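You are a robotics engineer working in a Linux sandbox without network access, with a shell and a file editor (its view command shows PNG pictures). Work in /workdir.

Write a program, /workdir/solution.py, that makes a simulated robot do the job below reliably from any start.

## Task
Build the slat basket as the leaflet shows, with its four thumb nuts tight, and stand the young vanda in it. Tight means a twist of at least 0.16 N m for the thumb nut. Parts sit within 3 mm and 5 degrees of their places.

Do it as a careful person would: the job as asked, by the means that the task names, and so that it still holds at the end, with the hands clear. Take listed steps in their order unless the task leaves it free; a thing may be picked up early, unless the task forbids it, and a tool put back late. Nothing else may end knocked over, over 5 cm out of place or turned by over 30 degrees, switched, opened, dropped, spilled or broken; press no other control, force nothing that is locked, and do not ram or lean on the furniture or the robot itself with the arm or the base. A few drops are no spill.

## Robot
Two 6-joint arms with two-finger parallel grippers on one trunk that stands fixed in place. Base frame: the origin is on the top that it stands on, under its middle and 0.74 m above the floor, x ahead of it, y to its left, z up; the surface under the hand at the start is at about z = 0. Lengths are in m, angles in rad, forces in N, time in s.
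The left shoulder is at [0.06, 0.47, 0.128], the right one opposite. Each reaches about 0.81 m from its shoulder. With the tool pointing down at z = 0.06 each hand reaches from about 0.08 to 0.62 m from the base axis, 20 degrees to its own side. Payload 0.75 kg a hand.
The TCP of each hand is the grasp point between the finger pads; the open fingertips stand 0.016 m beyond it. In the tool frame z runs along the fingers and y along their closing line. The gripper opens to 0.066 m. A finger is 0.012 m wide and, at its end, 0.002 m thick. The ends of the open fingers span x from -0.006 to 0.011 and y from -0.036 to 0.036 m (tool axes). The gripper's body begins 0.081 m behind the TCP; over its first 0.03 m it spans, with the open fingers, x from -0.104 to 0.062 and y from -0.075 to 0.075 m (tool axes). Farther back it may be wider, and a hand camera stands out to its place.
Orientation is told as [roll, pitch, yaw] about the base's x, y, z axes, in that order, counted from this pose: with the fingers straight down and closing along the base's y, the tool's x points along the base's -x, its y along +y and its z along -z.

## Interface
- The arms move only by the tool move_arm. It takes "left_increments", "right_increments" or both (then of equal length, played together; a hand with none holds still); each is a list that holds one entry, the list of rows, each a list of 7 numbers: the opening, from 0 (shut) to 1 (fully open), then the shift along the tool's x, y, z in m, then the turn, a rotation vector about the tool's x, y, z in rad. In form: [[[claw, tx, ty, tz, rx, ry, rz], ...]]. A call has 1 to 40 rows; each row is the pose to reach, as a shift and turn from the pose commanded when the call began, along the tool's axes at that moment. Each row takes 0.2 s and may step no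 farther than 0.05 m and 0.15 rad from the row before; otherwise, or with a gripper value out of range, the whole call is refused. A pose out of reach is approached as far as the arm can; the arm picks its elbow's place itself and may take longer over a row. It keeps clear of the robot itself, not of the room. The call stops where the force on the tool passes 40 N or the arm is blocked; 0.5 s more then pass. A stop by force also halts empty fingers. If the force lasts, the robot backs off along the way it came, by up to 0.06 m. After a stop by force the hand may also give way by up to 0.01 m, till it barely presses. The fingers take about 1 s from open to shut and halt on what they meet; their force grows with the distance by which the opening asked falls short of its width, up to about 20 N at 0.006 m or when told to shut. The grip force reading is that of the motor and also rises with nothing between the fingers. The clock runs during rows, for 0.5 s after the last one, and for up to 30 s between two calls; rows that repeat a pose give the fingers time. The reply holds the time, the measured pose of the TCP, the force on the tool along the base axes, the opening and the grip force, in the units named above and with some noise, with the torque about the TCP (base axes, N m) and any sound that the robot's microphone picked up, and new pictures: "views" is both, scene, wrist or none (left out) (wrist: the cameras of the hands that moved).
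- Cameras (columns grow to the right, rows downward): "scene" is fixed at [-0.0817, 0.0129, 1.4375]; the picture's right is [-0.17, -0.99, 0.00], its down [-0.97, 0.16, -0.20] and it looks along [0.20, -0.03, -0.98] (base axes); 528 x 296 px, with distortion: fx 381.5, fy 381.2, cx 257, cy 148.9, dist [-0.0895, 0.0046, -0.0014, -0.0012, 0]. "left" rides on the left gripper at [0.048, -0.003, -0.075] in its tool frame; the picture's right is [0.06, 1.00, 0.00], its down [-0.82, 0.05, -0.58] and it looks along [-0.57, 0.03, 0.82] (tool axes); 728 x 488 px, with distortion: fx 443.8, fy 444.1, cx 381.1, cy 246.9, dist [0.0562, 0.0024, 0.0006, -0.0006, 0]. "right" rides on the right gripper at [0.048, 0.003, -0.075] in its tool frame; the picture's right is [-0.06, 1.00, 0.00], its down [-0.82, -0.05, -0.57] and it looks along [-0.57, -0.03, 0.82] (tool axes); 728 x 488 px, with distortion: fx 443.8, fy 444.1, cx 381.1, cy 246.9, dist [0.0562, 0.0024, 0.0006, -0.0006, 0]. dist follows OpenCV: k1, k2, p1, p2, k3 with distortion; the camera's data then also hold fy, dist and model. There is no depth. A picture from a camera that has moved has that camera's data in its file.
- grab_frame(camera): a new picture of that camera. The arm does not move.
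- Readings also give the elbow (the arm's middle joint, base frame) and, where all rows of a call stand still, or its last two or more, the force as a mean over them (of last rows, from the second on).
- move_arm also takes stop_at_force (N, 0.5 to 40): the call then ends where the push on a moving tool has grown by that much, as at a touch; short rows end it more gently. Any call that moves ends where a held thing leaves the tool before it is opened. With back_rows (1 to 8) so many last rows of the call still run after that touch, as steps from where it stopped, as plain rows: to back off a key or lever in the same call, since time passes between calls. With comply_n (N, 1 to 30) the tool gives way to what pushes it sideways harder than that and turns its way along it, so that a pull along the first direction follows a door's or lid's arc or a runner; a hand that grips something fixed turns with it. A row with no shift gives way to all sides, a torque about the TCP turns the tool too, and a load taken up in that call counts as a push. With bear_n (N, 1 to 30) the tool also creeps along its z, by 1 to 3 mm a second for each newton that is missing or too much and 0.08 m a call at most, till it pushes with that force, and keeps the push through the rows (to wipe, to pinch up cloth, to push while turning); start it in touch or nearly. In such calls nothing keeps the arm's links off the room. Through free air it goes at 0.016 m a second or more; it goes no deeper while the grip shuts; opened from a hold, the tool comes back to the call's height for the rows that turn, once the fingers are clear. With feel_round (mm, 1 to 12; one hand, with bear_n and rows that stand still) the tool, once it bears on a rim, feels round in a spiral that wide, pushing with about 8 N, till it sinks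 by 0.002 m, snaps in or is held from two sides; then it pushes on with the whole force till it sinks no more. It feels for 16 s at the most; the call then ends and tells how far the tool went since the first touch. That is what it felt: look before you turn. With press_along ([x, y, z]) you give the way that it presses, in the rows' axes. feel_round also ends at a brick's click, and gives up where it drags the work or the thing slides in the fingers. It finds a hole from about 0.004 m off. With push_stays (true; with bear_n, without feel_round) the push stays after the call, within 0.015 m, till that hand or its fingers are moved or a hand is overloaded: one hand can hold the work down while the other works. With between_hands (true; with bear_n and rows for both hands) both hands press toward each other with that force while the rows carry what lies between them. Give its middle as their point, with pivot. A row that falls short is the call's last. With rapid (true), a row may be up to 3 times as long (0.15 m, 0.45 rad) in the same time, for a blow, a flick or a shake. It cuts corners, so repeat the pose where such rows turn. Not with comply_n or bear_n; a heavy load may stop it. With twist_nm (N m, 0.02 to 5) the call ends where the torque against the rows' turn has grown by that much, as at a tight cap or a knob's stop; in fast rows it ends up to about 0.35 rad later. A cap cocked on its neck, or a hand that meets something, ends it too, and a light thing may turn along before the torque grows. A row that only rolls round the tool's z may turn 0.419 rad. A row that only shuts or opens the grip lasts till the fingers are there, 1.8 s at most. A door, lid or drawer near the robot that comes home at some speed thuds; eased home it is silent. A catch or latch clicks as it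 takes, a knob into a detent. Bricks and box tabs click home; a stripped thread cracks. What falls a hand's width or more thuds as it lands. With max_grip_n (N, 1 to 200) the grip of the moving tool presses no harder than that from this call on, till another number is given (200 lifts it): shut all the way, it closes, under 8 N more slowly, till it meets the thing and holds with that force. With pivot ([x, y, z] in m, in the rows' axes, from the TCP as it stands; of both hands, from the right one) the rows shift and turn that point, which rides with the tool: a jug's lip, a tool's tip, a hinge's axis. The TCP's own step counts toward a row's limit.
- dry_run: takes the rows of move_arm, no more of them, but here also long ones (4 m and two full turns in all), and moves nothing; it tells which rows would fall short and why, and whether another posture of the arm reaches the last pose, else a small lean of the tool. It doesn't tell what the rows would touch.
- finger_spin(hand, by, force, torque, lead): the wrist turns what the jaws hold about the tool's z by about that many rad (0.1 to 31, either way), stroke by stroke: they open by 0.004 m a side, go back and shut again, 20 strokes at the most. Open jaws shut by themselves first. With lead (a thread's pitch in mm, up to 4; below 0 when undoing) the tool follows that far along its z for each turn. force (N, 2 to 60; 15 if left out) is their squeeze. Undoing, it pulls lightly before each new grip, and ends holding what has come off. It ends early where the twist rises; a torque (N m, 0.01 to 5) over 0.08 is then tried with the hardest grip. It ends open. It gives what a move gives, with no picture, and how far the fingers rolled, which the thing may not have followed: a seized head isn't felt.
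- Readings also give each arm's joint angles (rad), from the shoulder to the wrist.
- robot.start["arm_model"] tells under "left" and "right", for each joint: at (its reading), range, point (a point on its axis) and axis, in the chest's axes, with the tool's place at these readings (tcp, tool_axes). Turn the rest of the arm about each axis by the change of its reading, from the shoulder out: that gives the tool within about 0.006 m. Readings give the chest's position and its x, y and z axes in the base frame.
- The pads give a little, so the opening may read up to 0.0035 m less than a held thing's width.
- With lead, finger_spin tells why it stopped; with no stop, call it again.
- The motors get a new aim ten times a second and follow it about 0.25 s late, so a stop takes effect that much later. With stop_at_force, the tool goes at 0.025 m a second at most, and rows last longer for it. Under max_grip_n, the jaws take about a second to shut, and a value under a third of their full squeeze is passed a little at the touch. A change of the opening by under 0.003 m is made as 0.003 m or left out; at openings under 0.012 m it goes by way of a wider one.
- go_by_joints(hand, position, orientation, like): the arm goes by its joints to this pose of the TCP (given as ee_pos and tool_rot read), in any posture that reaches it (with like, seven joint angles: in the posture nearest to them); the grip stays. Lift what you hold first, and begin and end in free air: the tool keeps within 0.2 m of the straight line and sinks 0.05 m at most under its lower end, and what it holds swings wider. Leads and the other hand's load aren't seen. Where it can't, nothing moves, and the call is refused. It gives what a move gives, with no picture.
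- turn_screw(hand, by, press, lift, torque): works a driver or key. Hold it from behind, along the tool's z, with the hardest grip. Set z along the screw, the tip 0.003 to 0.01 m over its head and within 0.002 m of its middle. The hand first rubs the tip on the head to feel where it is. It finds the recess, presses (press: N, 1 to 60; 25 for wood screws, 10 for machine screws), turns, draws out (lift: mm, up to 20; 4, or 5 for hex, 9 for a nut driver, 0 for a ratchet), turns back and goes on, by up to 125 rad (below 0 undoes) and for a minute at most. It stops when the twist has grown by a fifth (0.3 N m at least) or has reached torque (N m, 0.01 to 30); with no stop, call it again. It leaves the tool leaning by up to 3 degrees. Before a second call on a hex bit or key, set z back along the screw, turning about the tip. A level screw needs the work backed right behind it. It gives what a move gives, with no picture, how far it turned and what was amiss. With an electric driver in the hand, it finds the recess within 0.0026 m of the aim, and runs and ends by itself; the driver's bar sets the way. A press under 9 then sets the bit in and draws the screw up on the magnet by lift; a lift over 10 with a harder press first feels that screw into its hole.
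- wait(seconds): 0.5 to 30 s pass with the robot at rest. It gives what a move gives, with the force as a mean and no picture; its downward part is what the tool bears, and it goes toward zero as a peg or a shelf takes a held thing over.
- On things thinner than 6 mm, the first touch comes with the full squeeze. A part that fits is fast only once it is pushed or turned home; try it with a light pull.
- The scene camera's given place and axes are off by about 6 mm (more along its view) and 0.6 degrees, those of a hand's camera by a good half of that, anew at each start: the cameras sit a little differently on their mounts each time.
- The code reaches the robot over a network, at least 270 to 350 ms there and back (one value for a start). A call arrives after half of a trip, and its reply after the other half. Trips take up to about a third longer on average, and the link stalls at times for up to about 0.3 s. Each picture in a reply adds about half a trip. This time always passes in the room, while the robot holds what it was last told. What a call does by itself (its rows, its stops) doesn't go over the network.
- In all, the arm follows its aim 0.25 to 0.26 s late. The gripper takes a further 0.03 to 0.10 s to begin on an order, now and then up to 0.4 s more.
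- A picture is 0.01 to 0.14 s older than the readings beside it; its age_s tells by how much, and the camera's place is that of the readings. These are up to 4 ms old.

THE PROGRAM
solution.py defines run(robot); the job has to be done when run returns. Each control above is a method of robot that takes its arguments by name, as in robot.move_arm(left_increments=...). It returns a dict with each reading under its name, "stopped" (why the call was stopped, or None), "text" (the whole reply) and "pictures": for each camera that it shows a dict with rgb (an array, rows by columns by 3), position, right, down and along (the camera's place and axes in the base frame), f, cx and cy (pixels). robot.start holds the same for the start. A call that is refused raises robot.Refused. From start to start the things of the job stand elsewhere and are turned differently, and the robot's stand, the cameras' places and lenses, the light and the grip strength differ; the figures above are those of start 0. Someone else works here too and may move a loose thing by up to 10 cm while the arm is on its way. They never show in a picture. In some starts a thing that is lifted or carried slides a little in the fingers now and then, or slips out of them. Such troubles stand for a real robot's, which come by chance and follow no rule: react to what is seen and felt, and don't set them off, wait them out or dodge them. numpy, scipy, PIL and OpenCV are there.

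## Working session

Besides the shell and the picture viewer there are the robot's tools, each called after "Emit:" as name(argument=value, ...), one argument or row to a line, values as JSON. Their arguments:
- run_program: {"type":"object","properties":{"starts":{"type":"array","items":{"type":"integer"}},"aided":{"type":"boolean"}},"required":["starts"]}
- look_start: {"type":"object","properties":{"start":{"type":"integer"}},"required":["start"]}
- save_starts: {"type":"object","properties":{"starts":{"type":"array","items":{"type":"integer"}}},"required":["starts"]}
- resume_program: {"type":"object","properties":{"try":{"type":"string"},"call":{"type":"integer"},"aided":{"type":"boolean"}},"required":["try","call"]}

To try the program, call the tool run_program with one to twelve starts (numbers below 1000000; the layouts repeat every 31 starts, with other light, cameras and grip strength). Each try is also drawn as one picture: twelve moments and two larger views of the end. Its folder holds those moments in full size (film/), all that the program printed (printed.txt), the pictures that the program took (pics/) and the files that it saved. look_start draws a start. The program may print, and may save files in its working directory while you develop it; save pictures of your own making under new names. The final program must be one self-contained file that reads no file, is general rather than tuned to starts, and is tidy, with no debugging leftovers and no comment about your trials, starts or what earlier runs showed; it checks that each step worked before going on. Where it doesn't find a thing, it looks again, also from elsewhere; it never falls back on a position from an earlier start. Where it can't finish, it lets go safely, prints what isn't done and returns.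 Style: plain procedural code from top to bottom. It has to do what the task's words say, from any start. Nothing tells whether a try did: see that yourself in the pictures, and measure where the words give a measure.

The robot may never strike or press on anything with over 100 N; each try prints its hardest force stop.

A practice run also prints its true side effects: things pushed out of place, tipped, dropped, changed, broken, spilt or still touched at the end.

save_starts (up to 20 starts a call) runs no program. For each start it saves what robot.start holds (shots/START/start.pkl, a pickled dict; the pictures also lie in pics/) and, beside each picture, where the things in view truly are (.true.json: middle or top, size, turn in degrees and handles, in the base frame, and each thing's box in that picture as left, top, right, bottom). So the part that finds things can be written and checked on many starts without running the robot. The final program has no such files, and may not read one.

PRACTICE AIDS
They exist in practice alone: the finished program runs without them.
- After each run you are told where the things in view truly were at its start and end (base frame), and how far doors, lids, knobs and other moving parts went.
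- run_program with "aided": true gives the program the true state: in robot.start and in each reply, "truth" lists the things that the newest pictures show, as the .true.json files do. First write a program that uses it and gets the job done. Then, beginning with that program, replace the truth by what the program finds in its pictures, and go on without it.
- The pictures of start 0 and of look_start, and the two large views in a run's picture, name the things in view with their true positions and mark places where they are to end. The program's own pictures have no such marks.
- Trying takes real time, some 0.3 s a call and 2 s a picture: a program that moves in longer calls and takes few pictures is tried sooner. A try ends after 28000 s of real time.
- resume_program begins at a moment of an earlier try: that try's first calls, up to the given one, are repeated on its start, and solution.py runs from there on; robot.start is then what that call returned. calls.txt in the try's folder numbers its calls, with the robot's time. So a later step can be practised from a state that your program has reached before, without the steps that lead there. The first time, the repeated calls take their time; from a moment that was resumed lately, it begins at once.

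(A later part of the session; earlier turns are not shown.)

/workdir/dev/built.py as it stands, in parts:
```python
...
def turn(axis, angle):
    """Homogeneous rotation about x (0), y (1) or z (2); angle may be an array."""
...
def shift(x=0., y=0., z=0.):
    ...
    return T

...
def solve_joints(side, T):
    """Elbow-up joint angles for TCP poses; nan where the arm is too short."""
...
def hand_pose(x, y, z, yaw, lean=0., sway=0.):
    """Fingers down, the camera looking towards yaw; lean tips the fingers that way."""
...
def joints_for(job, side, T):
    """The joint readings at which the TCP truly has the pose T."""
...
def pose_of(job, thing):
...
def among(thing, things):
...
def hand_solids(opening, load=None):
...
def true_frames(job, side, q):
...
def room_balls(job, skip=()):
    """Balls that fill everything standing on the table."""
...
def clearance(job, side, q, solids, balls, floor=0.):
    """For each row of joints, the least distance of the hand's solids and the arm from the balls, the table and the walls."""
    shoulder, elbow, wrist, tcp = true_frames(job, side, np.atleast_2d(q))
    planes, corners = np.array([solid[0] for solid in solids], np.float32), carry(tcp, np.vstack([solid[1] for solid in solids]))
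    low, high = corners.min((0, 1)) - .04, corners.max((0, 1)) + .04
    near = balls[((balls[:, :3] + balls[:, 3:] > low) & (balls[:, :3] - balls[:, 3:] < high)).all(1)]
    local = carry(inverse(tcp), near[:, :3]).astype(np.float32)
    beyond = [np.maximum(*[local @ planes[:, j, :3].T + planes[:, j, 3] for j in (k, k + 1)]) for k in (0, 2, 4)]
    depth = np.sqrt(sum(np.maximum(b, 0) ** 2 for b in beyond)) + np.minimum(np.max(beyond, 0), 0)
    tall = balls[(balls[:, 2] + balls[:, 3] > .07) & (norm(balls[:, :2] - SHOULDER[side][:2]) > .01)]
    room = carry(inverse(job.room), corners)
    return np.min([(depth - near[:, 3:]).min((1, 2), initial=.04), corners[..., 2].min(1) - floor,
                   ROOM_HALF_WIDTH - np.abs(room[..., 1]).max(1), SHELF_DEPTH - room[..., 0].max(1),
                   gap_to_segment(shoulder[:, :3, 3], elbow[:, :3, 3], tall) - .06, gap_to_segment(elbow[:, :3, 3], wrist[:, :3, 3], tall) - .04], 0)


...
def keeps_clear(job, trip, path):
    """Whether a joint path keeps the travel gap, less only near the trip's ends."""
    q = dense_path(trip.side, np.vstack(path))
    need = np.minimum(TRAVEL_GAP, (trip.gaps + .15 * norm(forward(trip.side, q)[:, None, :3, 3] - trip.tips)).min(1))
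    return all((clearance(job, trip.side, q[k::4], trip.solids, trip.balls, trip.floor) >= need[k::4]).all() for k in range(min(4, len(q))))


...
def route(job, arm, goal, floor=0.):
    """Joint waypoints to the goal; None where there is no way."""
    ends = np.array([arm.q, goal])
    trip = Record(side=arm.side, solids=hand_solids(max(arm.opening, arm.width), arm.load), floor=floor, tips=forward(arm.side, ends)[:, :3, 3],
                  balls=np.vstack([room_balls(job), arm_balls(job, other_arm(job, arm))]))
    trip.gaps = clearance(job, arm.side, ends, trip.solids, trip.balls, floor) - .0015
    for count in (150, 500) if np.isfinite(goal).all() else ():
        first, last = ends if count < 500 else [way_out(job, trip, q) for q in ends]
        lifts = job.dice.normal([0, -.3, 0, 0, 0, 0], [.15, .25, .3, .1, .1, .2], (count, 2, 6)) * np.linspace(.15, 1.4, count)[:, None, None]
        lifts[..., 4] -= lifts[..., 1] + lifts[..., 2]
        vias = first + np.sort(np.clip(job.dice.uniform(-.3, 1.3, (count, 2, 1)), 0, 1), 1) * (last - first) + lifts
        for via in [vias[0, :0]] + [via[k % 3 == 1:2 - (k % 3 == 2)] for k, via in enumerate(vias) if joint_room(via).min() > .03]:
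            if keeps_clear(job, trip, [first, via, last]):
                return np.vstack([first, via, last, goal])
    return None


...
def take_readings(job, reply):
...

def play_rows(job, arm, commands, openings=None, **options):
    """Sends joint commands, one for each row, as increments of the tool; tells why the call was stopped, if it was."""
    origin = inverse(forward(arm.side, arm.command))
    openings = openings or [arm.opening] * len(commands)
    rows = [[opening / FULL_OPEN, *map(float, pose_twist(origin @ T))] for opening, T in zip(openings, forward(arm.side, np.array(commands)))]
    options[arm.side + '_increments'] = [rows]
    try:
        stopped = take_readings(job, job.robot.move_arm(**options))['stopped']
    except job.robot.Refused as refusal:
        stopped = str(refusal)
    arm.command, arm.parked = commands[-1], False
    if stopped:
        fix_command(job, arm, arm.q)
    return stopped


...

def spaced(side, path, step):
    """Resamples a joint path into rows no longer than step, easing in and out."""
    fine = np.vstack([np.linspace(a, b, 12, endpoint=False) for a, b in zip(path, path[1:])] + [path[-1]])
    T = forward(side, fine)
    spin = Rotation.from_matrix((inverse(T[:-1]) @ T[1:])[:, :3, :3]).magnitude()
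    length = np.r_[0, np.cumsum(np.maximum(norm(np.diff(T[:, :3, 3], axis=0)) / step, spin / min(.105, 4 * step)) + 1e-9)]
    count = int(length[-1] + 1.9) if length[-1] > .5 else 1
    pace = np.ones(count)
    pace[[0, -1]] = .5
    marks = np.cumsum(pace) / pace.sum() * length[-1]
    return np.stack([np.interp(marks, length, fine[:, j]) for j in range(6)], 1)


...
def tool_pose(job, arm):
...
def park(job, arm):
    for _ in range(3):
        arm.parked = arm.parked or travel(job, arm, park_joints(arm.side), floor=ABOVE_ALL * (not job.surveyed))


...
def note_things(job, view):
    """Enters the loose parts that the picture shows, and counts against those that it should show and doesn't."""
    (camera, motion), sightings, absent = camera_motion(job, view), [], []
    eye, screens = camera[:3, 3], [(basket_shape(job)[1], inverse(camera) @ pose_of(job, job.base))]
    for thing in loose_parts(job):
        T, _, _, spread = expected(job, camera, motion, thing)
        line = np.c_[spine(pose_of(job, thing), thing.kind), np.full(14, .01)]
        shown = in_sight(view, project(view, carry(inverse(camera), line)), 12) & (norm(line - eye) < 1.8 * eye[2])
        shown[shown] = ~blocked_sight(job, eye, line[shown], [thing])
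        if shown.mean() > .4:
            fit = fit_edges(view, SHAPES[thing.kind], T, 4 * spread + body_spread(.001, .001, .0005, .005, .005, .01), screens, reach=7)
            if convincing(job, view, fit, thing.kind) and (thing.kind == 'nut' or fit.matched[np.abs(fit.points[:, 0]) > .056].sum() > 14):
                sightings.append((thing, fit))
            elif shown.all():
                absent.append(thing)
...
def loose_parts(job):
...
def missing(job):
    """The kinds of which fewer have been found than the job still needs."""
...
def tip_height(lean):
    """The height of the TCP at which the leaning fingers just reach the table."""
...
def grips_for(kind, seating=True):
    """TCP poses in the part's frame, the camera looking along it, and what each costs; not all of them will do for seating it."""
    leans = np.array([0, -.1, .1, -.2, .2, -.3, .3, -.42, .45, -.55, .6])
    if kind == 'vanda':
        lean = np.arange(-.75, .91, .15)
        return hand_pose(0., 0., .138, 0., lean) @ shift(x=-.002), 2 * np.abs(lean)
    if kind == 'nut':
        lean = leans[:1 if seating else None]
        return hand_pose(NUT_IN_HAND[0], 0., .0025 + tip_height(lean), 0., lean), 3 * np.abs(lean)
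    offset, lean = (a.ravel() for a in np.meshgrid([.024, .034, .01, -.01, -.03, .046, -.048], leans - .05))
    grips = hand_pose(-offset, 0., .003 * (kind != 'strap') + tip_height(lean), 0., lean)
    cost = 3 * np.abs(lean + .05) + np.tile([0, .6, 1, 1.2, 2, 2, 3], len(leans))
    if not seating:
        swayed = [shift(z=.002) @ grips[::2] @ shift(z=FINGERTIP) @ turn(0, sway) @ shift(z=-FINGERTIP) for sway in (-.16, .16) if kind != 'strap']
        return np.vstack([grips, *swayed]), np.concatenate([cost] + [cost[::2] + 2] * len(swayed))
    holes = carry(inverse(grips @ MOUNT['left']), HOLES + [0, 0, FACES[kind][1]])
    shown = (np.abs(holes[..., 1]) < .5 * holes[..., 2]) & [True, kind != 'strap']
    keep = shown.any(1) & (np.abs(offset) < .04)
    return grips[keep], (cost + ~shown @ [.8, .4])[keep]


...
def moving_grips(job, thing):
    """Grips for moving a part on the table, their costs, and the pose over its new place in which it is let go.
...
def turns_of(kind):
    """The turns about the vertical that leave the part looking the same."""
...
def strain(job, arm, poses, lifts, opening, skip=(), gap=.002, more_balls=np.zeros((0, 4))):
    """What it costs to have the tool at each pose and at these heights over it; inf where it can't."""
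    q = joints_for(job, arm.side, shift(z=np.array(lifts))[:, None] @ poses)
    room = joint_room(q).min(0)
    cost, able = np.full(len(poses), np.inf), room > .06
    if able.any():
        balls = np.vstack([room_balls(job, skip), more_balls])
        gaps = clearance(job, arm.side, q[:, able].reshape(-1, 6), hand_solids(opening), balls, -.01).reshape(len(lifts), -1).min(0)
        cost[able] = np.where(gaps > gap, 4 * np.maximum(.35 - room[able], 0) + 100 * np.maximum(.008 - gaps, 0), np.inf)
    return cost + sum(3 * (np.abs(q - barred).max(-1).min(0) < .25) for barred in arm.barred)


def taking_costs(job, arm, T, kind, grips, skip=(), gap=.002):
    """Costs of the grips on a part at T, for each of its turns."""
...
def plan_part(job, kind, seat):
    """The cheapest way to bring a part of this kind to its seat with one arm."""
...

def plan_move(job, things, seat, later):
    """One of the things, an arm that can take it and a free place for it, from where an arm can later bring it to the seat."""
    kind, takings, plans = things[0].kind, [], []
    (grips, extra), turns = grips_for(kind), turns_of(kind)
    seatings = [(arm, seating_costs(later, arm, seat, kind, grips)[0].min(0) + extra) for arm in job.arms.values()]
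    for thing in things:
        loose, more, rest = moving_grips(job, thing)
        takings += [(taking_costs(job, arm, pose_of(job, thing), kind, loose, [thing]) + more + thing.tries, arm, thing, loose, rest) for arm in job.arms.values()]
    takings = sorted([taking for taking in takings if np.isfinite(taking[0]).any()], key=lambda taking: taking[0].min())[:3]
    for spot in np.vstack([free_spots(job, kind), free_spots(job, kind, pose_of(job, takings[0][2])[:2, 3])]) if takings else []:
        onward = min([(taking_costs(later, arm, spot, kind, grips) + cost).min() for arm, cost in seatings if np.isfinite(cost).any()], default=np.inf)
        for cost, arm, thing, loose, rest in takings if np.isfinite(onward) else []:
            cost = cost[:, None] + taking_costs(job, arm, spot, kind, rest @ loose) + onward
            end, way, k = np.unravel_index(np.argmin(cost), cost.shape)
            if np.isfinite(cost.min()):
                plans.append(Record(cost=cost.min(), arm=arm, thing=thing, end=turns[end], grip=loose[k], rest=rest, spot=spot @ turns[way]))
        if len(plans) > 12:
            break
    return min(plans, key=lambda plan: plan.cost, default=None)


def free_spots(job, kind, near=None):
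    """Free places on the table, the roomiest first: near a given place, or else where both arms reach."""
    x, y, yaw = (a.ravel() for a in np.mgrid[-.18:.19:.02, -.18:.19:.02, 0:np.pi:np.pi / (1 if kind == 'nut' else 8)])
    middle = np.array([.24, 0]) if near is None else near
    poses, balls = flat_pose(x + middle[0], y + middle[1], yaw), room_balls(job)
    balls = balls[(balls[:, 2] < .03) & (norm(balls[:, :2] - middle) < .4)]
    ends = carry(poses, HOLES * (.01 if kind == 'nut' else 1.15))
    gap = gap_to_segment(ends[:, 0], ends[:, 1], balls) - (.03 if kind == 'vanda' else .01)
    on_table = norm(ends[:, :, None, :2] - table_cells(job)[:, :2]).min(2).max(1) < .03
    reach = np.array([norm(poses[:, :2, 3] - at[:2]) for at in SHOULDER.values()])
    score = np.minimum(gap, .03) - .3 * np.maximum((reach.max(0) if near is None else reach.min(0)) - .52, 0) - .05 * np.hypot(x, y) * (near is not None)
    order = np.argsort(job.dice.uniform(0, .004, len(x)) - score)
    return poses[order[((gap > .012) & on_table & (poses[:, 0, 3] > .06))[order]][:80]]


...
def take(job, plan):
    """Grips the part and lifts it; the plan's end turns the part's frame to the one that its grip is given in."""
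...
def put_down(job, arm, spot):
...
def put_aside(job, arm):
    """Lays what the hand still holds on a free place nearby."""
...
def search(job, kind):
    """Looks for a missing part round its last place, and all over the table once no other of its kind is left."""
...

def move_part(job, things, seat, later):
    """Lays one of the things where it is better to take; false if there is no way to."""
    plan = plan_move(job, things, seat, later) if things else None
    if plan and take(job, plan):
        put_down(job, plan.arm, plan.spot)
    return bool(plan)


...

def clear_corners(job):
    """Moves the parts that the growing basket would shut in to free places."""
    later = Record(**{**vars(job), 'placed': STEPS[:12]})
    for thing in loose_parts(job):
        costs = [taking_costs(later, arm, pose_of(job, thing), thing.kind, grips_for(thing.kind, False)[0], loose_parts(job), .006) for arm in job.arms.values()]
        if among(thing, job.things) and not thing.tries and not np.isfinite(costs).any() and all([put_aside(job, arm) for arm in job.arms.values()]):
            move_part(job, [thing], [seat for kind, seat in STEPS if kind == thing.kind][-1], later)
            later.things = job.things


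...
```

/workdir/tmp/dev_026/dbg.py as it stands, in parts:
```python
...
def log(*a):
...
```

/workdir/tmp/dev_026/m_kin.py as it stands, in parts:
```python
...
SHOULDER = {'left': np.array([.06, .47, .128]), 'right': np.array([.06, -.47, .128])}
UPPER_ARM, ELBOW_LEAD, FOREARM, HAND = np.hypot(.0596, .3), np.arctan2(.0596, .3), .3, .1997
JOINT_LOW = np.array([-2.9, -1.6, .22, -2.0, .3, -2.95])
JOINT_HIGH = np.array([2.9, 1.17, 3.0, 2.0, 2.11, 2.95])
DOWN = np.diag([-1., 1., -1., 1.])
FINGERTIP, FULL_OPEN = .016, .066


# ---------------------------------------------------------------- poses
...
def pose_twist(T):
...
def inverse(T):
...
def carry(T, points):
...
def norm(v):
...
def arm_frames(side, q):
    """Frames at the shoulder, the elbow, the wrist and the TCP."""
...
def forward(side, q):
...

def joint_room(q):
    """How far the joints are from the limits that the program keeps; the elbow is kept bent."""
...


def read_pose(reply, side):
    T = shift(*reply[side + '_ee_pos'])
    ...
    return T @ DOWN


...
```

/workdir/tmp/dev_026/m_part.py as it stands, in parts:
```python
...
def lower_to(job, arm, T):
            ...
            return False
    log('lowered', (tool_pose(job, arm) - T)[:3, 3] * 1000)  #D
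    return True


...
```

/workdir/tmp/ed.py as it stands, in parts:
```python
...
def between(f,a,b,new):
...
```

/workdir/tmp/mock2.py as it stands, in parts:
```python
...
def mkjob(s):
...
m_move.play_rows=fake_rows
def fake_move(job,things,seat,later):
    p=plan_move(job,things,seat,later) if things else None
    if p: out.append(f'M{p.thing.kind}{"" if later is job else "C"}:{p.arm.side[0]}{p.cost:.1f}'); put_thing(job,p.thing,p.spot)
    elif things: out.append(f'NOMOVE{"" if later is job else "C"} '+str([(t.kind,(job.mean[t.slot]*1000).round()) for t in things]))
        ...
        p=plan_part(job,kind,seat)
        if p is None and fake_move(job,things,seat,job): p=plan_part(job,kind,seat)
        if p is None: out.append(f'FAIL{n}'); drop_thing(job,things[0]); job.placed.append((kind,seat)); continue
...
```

```bash
cd /workdir; cat > tmp/e1.py <<'E'
import sys; sys.path.insert(0,'tmp'); from ed import *
K='/workdir/dev/m_kin.py'
between(K,'def joint_room(q):','def read_pose','''def own_room(q):
    """How far the hand is from where the robot stops it short of the arm's own foot and upper arm."""
    _, elbow, _, tcp = arm_frames('left', q)
    centres, upper = carry(tcp, HAND_REACH[:, :3]) - SHOULDER['left'], elbow[..., None, :3, 3] - SHOULDER['left']
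    along = np.clip((centres * upper).sum(-1, keepdims=True) / UPPER_ARM ** 2, 0, 1)
    return (np.minimum(norm(centres + [0, 0, .099]) - .101, norm(centres - along * upper) - .031) - HAND_REACH[:, 3]).min(-1)


def joint_room(q):
    """How far the joints are from the limits that the program keeps; the elbow is kept bent, and the hand off the arm's foot."""
    low = JOINT_LOW + [0, 0, ELBOW_LEAD, 0, 0, 0]
    return np.nan_to_num(np.minimum(np.minimum(q - low, JOINT_HIGH - q).min(-1), 9 * own_room(q)), nan=-1.)


''')
sub(K,"FINGERTIP, FULL_OPEN = .016, .066\n","FINGERTIP, FULL_OPEN = .016, .066\nHAND_REACH = np.array([[x, side * y, z, r] for x, y, z, r in ((0, .04, -.026, .039), (-.12, .038, -.123, .007), (0, .037, -.083, .065)) for side in (-1, 1)])\n")
sub(PL,"""    need = np.minimum(TRAVEL_GAP,""","""    if own_room(q).min() < trip.own_room:
        return False
    need = np.minimum(TRAVEL_GAP,""")
sub(PL,"""    trip.gaps = clearance(job, arm.side, ends, trip.solids, trip.balls, floor) - .0015
""","""    trip.gaps, trip.own_room = clearance(job, arm.side, ends, trip.solids, trip.balls, floor) - .0015, min(.025, own_room(ends).min() - .002)
""")
sub(PL,'''    shoulder, elbow, wrist, tcp = true_frames(job, side, np.atleast_2d(q))
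''','''    if np.size(q) > 6 * 200:
        return np.concatenate([clearance(job, side, q[k:k + 200], solids, balls, floor) for k in range(0, len(q), 200)])
    shoulder, elbow, wrist, tcp = true_frames(job, side, np.atleast_2d(q))
''')
between(M,'def play_rows','def spaced','''def send_rows(job, arm, commands, openings=None, **options):
    """Sends joint commands, one for each row, as increments of the tool; tells why the call ended early, if it did."""
    origin = inverse(forward(arm.side, arm.command))
    openings = openings or [arm.opening] * len(commands)
    rows = [[opening / FULL_OPEN, *map(float, pose_twist(origin @ T))] for opening, T in zip(openings, forward(arm.side, np.array(commands)))]
    arm.command, arm.parked = commands[-1], False
    try:
        reply = take_readings(job, job.robot.move_arm(**options, **{arm.side + '_increments': [rows]}))
    except job.robot.Refused as refusal:
        return str(refusal)
    if 'out of reach' in reply['text']:
        arm.barred.append(arm.q)
        return 'out of reach'
    return reply['stopped']


def play_rows(job, arm, commands, openings=None, **options):
    stopped = send_rows(job, arm, commands, openings, **options)
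    if stopped:
        log('STOPPED', stopped, 'M', arm.moment * 100, 'lead', (arm.command - arm.q) * 1000, own_room(arm.command), [l for l in job.robot.last['text'].split('\\n') if 'sound' in l or 'heard' in l or 'out of' in l])  #D
        fix_command(job, arm, arm.q)
    return stopped


def fix_command(job, arm, q):
    """A short move by joints makes the commanded pose known exactly; where it is refused, the hand first rises and unfolds a little."""
    for _ in range(5):
        arm.command, arm.edge = q + arm.sag, np.zeros(6)
        T = forward(arm.side, arm.command)
        rpy = Rotation.from_matrix((T @ DOWN)[:3, :3]).as_euler('xyz')
        try:
            take_readings(job, job.robot.go_by_joints(hand=arm.side, position=T[:3, 3].tolist(), orientation=rpy.tolist(), like=arm.angles))
            return
        except job.robot.Refused:
            log('FIX REFUSED')  #D
            send_rows(job, arm, [arm.command + [0, -.015, -.03, 0, .045, 0]] * 2, views='none')
            q = arm.q


''')
sub(P,"""4 * np.maximum(.35 - room[able], 0) + 100""","""4 * np.maximum(.35 - room[able], 0) + 150 * np.maximum(.025 - own_room(q[:, able]).min(0), 0) + 100""")
sub(P,"""    log('lowered', (tool_pose(job, arm) - T)[:3, 3] * 1000)  #D
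    return True
""","""    log('lowered', (tool_pose(job, arm) - T)[:3, 3] * 1000)  #D
    return True
""")
E
python3 tmp/e1.py; grep -h "lowered" runs/026_start{32,33,34,35,39,40,41,42}/dbg.txt | sed 's/.*\[//; s/\]//' | python3 -c "
import sys,numpy as np
a=np.array([[float(x) for x in l.split()] for l in sys.stdin]); print(len(a)); print(np.percentile(a,[0,1,5,50,95,99,100],axis=0))"
(OMP_NUM_THREADS=1 python3 tmp/mock2.py 5 6 12 0 1 2 > tmp/m1.txt &  OMP_NUM_THREADS=1 python3 tmp/mock2.py 21 24 3 4 7 8 > tmp/m2.txt; wait); cat tmp/m1.txt tmp/m2.txt; nproc
```

```text
268
[[-2.3   -2.7   -3.8  ]
 [-1.533 -1.733 -2.099]
 [-1.065 -1.1   -1.365]
 [ 0.    -0.     0.4  ]
 [ 1.     1.     2.3  ]
 [ 1.3    1.433  3.3  ]
 [ 1.5    1.5    4.2  ]]
5 [355. -76. -35.] NOMOVEC [('strap', array([ 176., -419., 1501.]))] NOMOVEC [('strap', array([ 176., -419., 1501.]))] NOMOVEC [('strap', array([ 176., -419., 1501.]))] NOMOVEC [('strap', array([ 176., -419., 1501.]))] slide[-15. -20.] NOMOVE [('strap', array([ 176., -419., 1501.]))] FAIL13 14:r2.6(False, True, True) + + + cpu 21
6 no base
12 [355.  80.  35.] Mdark:r0.0 Mpale:r0.0 slide[-10.  20.] Mstrap:r1.3 + + + Mvanda:r0.3 cpu 22
0 [355.  23.  35.] slide[-10. -10.] + + + cpu 17
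1 [355.  26.  35.] slide[-10. -10.] + + + cpu 19
2 [355. -13. -35.] MdarkC:r2.2 slide[0. 5.] + + + cpu 21
21 [355.  23.  35.] NOMOVEC [('dark', array([ 557., -222.,  -52.]))] MnutC:l2.0 NOMOVEC [('dark', array([ 557., -222.,  -52.]))] NOMOVEC [('dark', array([ 557., -222.,  -52.]))] NOMOVEC [('dark', array([ 557., -222.,  -52.]))] NOMOVE [('dark', array([ 557., -222.,  -52.]))] FAIL7 slide[-10. -10.] + + + cpu 20
24 [355. -55. -35.] 6:r1.7(False, True, True) slide[-15.  35.] + + + cpu 19
3 [355.  89.  35.] MdarkC:l1.0 MpaleC:r1.4 Mdark:r0.0 slide[-5. 15.] Mstrap:r1.0 + + + Mvanda:r0.9 cpu 22
4 [355.  86.  35.] MdarkC:l1.1 Mpale:r1.0 slide[-15.  10.] + + + Mvanda:r0.4 cpu 24
7 [355. -64. 105.] MpaleC:r3.3 Mdark:l0.2 slide[-15.  30.] + + + cpu 24
8 [355.  26.  35.] slide[-10. -10.] + + + cpu 19
2
```

```bash
cd /workdir; cat > tmp/t42.py <<'E'
import sys; sys.path.insert(0,'/workdir/tmp')
from mock2 import *
np.set_printoptions(precision=3,suppress=True,linewidth=220)
job=mkjob(5)
print([(t.kind,(job.mean[t.slot]*1000).round()) for t in job.things])
t=[t for t in job.things if t.kind=='strap' and job.mean[t.slot][1]<-.4][0]
T=pose_of(job,t)
for end in (0,1):
  for sway in (0,.16,-.16,.3,-.3):
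    offs=np.array([-.068,-.048,-.03,0,.034,.046,.068]); leans=np.array([-.8,-.6,-.4,-.2,0,.2,.4,.6,.8])
    o,l=np.meshgrid(offs,leans)
    G=hand_pose(-o,0.,tip_height(l),0.,l)@shift(z=FINGERTIP)@turn(0,sway)@shift(z=-FINGERTIP)
    P=T@turns_of('strap')[end]@G
    r=np.min([own_room(solve_joints('right',shift(z=h)@P)) for h in (0,.02,.045)],0)
    k=np.unravel_index(np.nanargmax(r),r.shape); print(end,sway,'best',r[k],offs[k[1]],leans[k[0]])
    if sway==0: print((r*1000).round())
E
python3 tmp/t42.py
```

```text
[('base', array([355., -76., -35.])), ('dark', array([ 448., -349.,  105.])), ('dark', array([ 380., -254.,  -17.])), ('pale', array([ 456.,  267., 1850.])), ('pale', array([246., 121., 157.])), ('pale', array([ 443., -197., -314.])), ('pale', array([  65., -166., 2182.])), ('dark', array([428., 106., -35.])), ('dark', array([431.,  69.,  35.])), ('pale', array([ 481.,  -71., 1152.])), ('pale', array([ 218., -311.,  -52.])), ('pale', array([ 228., -213.,   87.])), ('pale', array([278., 306., 262.])), ('strap', array([302., 196., 314.])), ('strap', array([ 176., -419., 1501.])), ('vanda', array([  408.,  -485., -1588.])), ('nut', array([ 65.,  77., 628.]))]
0 0 best 0.02252615034468975 -0.068 -0.8
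[[ 23.   5. -10. -34. -56. -61. -67.]
 [ 19.   2. -14. -37. -57. -62. -67.]
 [ 15.  -2. -17. -40. -59. -64. -67.]
 [ 10.  -6. -21. -43. -61. -65. -67.]
 [ -3. -18. -30. -48. -63. -66. -66.]
 [-15. -29. -40. -55. -64. -66. -65.]
 [-29. -41. -51. -63. -66. -67. -64.]
 [-42. -54. -62. -71. -69. -67. -63.]
 [-55. -66. -73. -78. -71. -67. -62.]]
0 0.16 best 0.015399219909542051 -0.068 -0.8
0 -0.16 best 0.02962673841045666 -0.068 -0.8
0 0.3 best 0.00929134211647379 -0.068 -0.8
0 -0.3 best 0.03568599210648075 -0.068 -0.8
1 0 best 0.02264166540872748 0.068 0.8
[[-63. -67. -75. -80. -74. -69. -57.]
 [-64. -67. -72. -73. -63. -57. -44.]
 [-65. -67. -68. -64. -51. -44. -30.]
 [-65. -67. -64. -56. -39. -31. -16.]
 [-66. -66. -61. -48. -27. -19.  -3.]
 [-66. -65. -59. -42. -17.  -8.  10.]
 [-67. -64. -57. -39. -13.  -4.  15.]
 [-67. -63. -55. -36. -10.   0.  19.]
 [-67. -62. -53. -34.  -7.   3.  23.]]
1 0.16 best 0.029849085282224526 0.068 0.8
1 -0.16 best 0.015375637709227348 0.068 0.8
1 0.3 best 0.035976544333499456 0.068 0.8
1 -0.3 best 0.009119000067840895 0.068 0.8
```

View /workdir/shots/5/pics/000_scene.png

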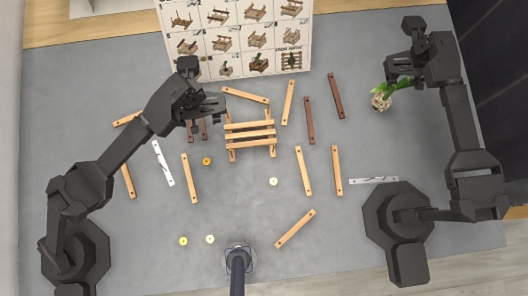

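```bash
cd /workdir; cat > tmp/t43.py <<'E'
import sys; sys.path.insert(0,'/workdir/tmp')
from mock2 import *
np.set_printoptions(precision=3,suppress=True,linewidth=220)
job=mkjob(21)
print([(t.kind,(job.mean[t.slot]*1000).round()) for t in job.things])
t=[t for t in job.things if t.kind=='dark' and job.mean[t.slot][0]>.55][0]
T=pose_of(job,t); arm=job.arms['right']
offs=np.array([-.066,-.048,-.03,0,.034,.046,.066]); leans=np.array([-.8,-.6,-.4,-.2,0,.2,.4,.6,.8])
o,l=np.meshgrid(offs,leans)
for end in (0,1):
    G=hand_pose(-o,0.,.003+tip_height(l),0.,l)
    P=(T@turns_of('dark')[end]@G).reshape(-1,4,4)
    q=joints_for(job,'right',P)
    print(joint_room(q).reshape(o.shape))
    print((clearance(job,'right',np.nan_to_num(q),hand_solids(.029),room_balls(job,[t]),-.01)*1000).round().reshape(o.shape))
E
python3 tmp/t43.py
```

```text
[('base', array([355.,  23.,  35.])), ('dark', array([ 557., -222.,  -52.])), ('dark', array([ 445., -165., -105.])), ('pale', array([472., 265.,  17.])), ('pale', array([275., 211., 122.])), ('pale', array([  411.,  -376., -3072.])), ('pale', array([ 263., -154.,  -17.])), ('dark', array([363., 155., 122.])), ('dark', array([455., 383., 140.])), ('pale', array([ 253.,  283., 2862.])), ('pale', array([ 285., -246., -227.])), ('pale', array([152., -38., 401.])), ('pale', array([ 259.,  433., 2531.])), ('strap', array([ 156.,   92., 1501.])), ('strap', array([ 133., -246., 2007.])), ('vanda', array([  471.,  -294., -3019.])), ('nut', array([ 493.,  -20., 2286.]))]
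[[-1.    -1.    -1.    -1.    -1.    -1.    -1.   ]
 [-1.    -1.    -1.    -1.    -1.    -1.     0.035]
 [-1.    -1.    -1.    -1.     0.074  0.163  0.266]
 [-1.    -1.    -1.     0.114  0.305  0.353  0.424]
 [-1.    -0.087  0.186  0.333  0.453  0.49   0.547]
 [ 0.206  0.295  0.367  0.468  0.564  0.596  0.622]
 [ 0.361  0.422  0.477  0.494  0.442  0.427  0.405]
 [ 0.371  0.342  0.318  0.287  0.265  0.261  0.256]
 [ 0.202  0.196  0.195  0.202  0.221  0.23   0.247]]
[[ 40.  40.  40.  40.  40.  40.  40.]
 [ 40.  40.  40.  40.  40.  40. -46.]
 [ 40.  40.  40.  40. -33. -20.  -9.]
 [ 40.  40.  40. -21.   1.   3.  -4.]
 [ 40. -36. -23.  -9.   2.  -1.  -9.]
 [-27. -21. -12.  -1.  -3.  -9.  -9.]
 [-24. -14. -13.   5.  -9.  -9.  -9.]
 [-17. -12.  -7.  -3.  -9.  -9.   0.]
 [-13. -12.  -5.  -9.  -9.  -6.  12.]]
[[ 0.244  0.229  0.215  0.198  0.19   0.191  0.196]
 [ 0.249  0.253  0.26   0.28   0.315  0.332  0.364]
 [ 0.399  0.419  0.442  0.488  0.461  0.425  0.358]
 [ 0.516  0.486  0.457  0.412  0.351  0.302  0.205]
 [ 0.389  0.37   0.352  0.324  0.159 -0.018 -1.   ]
 [ 0.325  0.314  0.289  0.115 -1.    -1.    -1.   ]
 [ 0.268  0.177 -0.006 -1.    -1.    -1.    -1.   ]
 [ 0.037 -1.    -1.    -1.    -1.    -1.    -1.   ]
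 [-1.    -1.    -1.    -1.    -1.    -1.    -1.   ]]
[[ 10.  -5.  -9.  -9.  -8. -12. -13.]
 [ -2.  -9.  -9.   0. -12. -12. -18.]
 [ -9.  -9.  -9.   2. -12. -15. -25.]
 [ -9.  -9.   4.  -5. -19. -22. -26.]
 [ -9.  -1.   5. -10. -24. -30.  40.]
 [ -4.   2.  -1. -21.  40.  40.  40.]
 [ -7. -17. -39.  40.  40.  40.  40.]
 [-45.  40.  40.  40.  40.  40.  40.]
 [ 40.  40.  40.  40.  40.  40.  40.]]
```

View /workdir/shots/21/pics/000_scene.png

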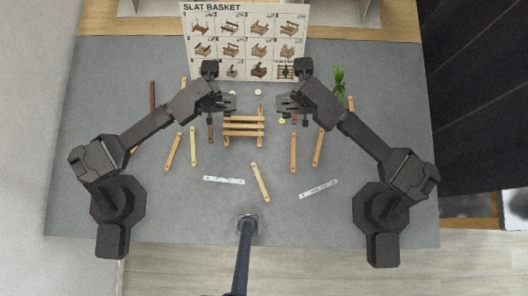

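```bash
cd /workdir; cat > tmp/e2.py <<'E'
import sys; sys.path.insert(0,'tmp'); from ed import *
sub(P,"""    offset, lean = (a.ravel() for a in np.meshgrid([.024, .034, .01, -.01, -.03, .046, -.048], leans - .05))
    grips = hand_pose(-offset, 0., .003 * (kind != 'strap') + tip_height(lean), 0., lean)
    cost = 3 * np.abs(lean + .05) + np.tile([0, .6, 1, 1.2, 2, 2, 3], len(leans))
""","""    offset, lean = (a.ravel() for a in np.meshgrid([.024, .034, .01, -.01, -.03, .046, -.048, .064, -.068], leans - .05))
    grips = hand_pose(-offset, 0., .003 * (kind != 'strap') + tip_height(lean), 0., lean)
    cost = 3 * np.abs(lean + .05) + np.tile([0, .6, 1, 1.2, 2, 2, 3, 7, 7], len(leans))
""")
sub(P,"""def plan_move(job, things, seat, later):
    \"\"\"One of the things, an arm that can take it and a free place for it, from where an arm can later bring it to the seat.\"\"\"""",
"""def plan_move(job, things, seat, later, shun=()):
    \"\"\"One of the things, an arm that can take it and a free place for it, from where an arm can later bring it to the seat.\"\"\"""")
sub(P,"""    for spot in np.vstack([free_spots(job, kind), free_spots(job, kind, pose_of(job, takings[0][2])[:2, 3])]) if takings else []:
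""","""    for spot in np.vstack([free_spots(job, kind, near, shun) for near in (None, pose_of(job, takings[0][2])[:2, 3])][::-1 if shun else 1]) if takings else []:
""")
sub(P,"""def free_spots(job, kind, near=None):
    \"\"\"Free places on the table, the roomiest first: near a given place, or else where both arms reach.\"\"\"""",
"""def free_spots(job, kind, near=None, shun=()):
    \"\"\"Free places on the table, the roomiest first: near a given place, or else where both arms reach, and away from the things to shun.\"\"\"""")
sub(P,"""    order = np.argsort(job.dice.uniform(0, .004, len(x)) - score)
""","""    score -= sum(np.maximum(.24 - norm((poses - pose_of(job, thing))[:, :2, 3]), 0) for thing in shun) + np.maximum(.25 - reach.min(0), 0)
    order = np.argsort(job.dice.uniform(0, .004, len(x)) - score)
""")
between(P,'def move_part(',None,'''def move_part(job, things, seat, later, shun=()):
    """Lays one of the things where it is better to take; false if there is no way to."""
    plan = plan_move(job, things, seat, later, shun) if things else None
    log('move', plan and (plan.arm.side, plan.thing.kind, plan.thing.name, plan.cost, plan.spot[:2, 3] * 1000, plan.grip[:3, 3] * 1000, plan.grip[:3, 2]))  #D
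    if plan and take(job, plan):
        put_down(job, plan.arm, plan.spot)
    return bool(plan)
''')
sub(J,"""def clear_corners(job):""",'''def last_seat(thing):
    return [seat for kind, seat in STEPS if kind == thing.kind][-1]


def within_reach(job, thing, skip, gap):
    return any(np.isfinite(taking_costs(job, arm, pose_of(job, thing), thing.kind, moving_grips(job, thing)[0], skip, gap)).any() for arm in job.arms.values())


def make_way(job, things):
    """Moves off a part that keeps the hands from one of the things; false if there is none."""
    for thing in things:
        for other in sorted(job.things, key=lambda other: other.kind != 'vanda'):
            if not among(other, [thing, job.base]) and not within_reach(job, thing, [thing], .002) and within_reach(job, thing, [thing, other], .002):
                if move_part(job, [other], last_seat(other), job, [thing, job.base]):
                    return True
    return False


def fetch(job, kind, seat):
    """Gets a part of this kind into a hand that can bring it to its seat; gives the plan for that."""
    for _ in range(12):
        if not all([put_aside(job, arm) for arm in job.arms.values()]):
            return None
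        if kind in missing(job):
            search(job, kind)
        plan, things = plan_part(job, kind, seat), [thing for thing in job.things if thing.kind == kind]
        if plan:
            log('PLAN', kind, len(job.placed), plan.arm.side, plan.thing.name, plan.cost, 'grip', plan.grip[:3, 3] * 1000, 'axis', plan.grip[:3, 2] * 100, 'drop', plan.drop * 1000)  #D
            if take(job, plan):
                return plan
        elif not move_part(job, things, seat, job) and not make_way(job, things):
            break
    return None


def clear_corners(job):''')
sub(J,"""        costs = [taking_costs(later, arm, pose_of(job, thing), thing.kind, grips_for(thing.kind, False)[0], loose_parts(job), .006) for arm in job.arms.values()]
        if among(thing, job.things) and not thing.tries and not np.isfinite(costs).any() and all([put_aside(job, arm) for arm in job.arms.values()]):
""","""        costs = [taking_costs(later, arm, pose_of(job, thing), thing.kind, grips, loose_parts(job), .006) + extra for arm in job.arms.values()]
        if among(thing, job.things) and not thing.tries and np.min(costs) > 7 and all([put_aside(job, arm) for arm in job.arms.values()]):
""")
sub(J,"""    for thing in loose_parts(job):
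        costs""","""    for thing in loose_parts(job):
        grips, extra = grips_for(thing.kind, False)
        costs""")
sub(J,"[seat for kind, seat in STEPS if kind == thing.kind][-1], later)","last_seat(thing), later)")
sub('tmp/mock2.py',"def fake_move(job,things,seat,later):\n    p=plan_move(job,things,seat,later)","def fake_move(job,things,seat,later,shun=()):\n    p=plan_move(job,things,seat,later,shun)")
sub('tmp/mock2.py',"{p.cost:.1f}'); put_thing","{p.cost:.1f}'+str((p.spot[:2,3]*1000).round())); put_thing")
sub('tmp/mock2.py',"        if p is None and fake_move(job,things,seat,job): p=plan_part(job,kind,seat)","        for _ in range(3):\n            if p is None and (fake_move(job,things,seat,job) or make_way(job,things)): p=plan_part(job,kind,seat)")
E
python3 tmp/e2.py; (OMP_NUM_THREADS=1 python3 tmp/mock2.py 5 12 0 2 9 10 11 13 14 15 16 17 18 19 20 > tmp/m1.txt 2>&1 &  OMP_NUM_THREADS=1 python3 tmp/mock2.py 21 24 3 4 7 22 23 25 26 27 28 29 30 > tmp/m2.txt 2>&1; wait); cat tmp/m1.txt tmp/m2.txt | cut -c1-400
```

```text
5 [355. -76. -35.] MstrapC:r11.4[160.   0.] slide[-15. -20.] 14:r2.6(False, True, True) + + + cpu 24
12 [355.  80.  35.] Mdark:r0.0[160.  40.] Mpale:r0.0[140.  40.] slide[-10.  20.] Mstrap:r1.3[140. -40.] + + + Mvanda:r0.3[140. -40.] cpu 25
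0 [355.  23.  35.] slide[-10. -10.] + + + cpu 18
2 [355. -13. -35.] MdarkC:r2.2[140.  40.] slide[0. 5.] + + + cpu 22
9 [355. -70.  35.] Mpale:l0.6[140.   0.] slide[-25. -20.] Mnut:l2.8[160.  20.] 14:r2.6(False, True, True) + + + cpu 29
10 [355.  23.  35.] Mpale:r3.1[160. -20.] slide[-10. -10.] + + + cpu 21
11 [355.  -7.  35.] + slide[0. 0.] + + cpu 20
13 [355. 170. -35.] slide[0. 0.] Mnut:l4.7[200.  20.] + + + Mvanda:r0.7[140.   0.] cpu 16
14 [355.  26.  35.] slide[-10. -10.] + + + cpu 18
15 [355. -76. -35.] slide[-15. -20.] + + + cpu 18
16 [355. -67.  35.] MnutC:r0.3[140.   0.] + slide[-15. -30.] 14:r2.6(False, True, True) + + cpu 25
17 [355.  26. -35.] Mdark:r1.3[160.   0.] slide[-10.  -5.] + + + cpu 21
18 [355.  77.  35.] Mdark:r0.0[140.  20.] slide[-15.  20.] Mstrap:r1.3[140. -20.] Mnut:l2.1[100.  20.] + + + Mvanda:r0.3[120. -40.] cpu 22
19 [355.  38.  35.] MpaleC:l2.6[200.  20.] slide[-20. -15.] + + + cpu 22
20 [355.  41. -35.] MdarkC:l0.5[180.  20.] MpaleC:l1.2[120.  40.] slide[-15. -15.] + + + cpu 23
21 [355.  23.  35.] NOMOVEC [('dark', array([ 557., -222.,  -52.]))] MnutC:l2.0[100.  20.] NOMOVEC [('dark', array([ 557., -222.,  -52.]))] NOMOVEC [('dark', array([ 557., -222.,  -52.]))] NOMOVEC [('dark', array([ 557., -222.,  -52.]))] NOMOVE [('dark', array([ 557., -222.,  -52.]))] Mvanda:r1.8[ 311. -254.] Mdark:r0.4[160. -80.] slide[-10. -10.] + + + cpu 26
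24 [355. -55. -35.] 6:r1.7(False, True, True) slide[-15.  35.] + + + cpu 20
3 [355.  89.  35.] MdarkC:l1.0[240.  20.] MpaleC:r1.4[100. -20.] Mdark:r0.0[220.   0.] slide[-5. 15.] Mstrap:r1.0[200.   0.] + + + Mvanda:r0.9[160.   0.] cpu 25
4 [355.  86.  35.] MdarkC:l1.1[160.  20.] Mpale:r1.0[120. -40.] slide[-15.  10.] + + + Mvanda:r0.4[120. -40.] cpu 26
7 [355. -64. 105.] MpaleC:r3.3[160. -40.] Mdark:l0.2[140.  60.] slide[-15.  30.] + + + cpu 28
22 [355.  38.  35.] slide[-20. -15.] + + + cpu 19
23 [355.  32.  35.] MpaleC:l2.1[160.  20.] Mpale:r2.5[140.   0.] slide[ -5. -20.] + + + cpu 26
25 [355.  26. -35.] MdarkC:l1.8[180.  20.] slide[-10.  -5.] + + + cpu 21
26 [355. -61.  35.] slide[-20.  30.] + + + cpu 20
27 [355.  11. -35.] slide[0. 0.] + + + Mvanda:r1.2[180. -20.] cpu 20
28 [ 355. -127.   35.] MpaleC:r2.1[160. -40.] Mpale:l0.0[120. -40.] slide[0. 0.] + + + cpu 22
29 [355.  -4.  35.] slide[0. 0.] + + + cpu 20
30 no base
```

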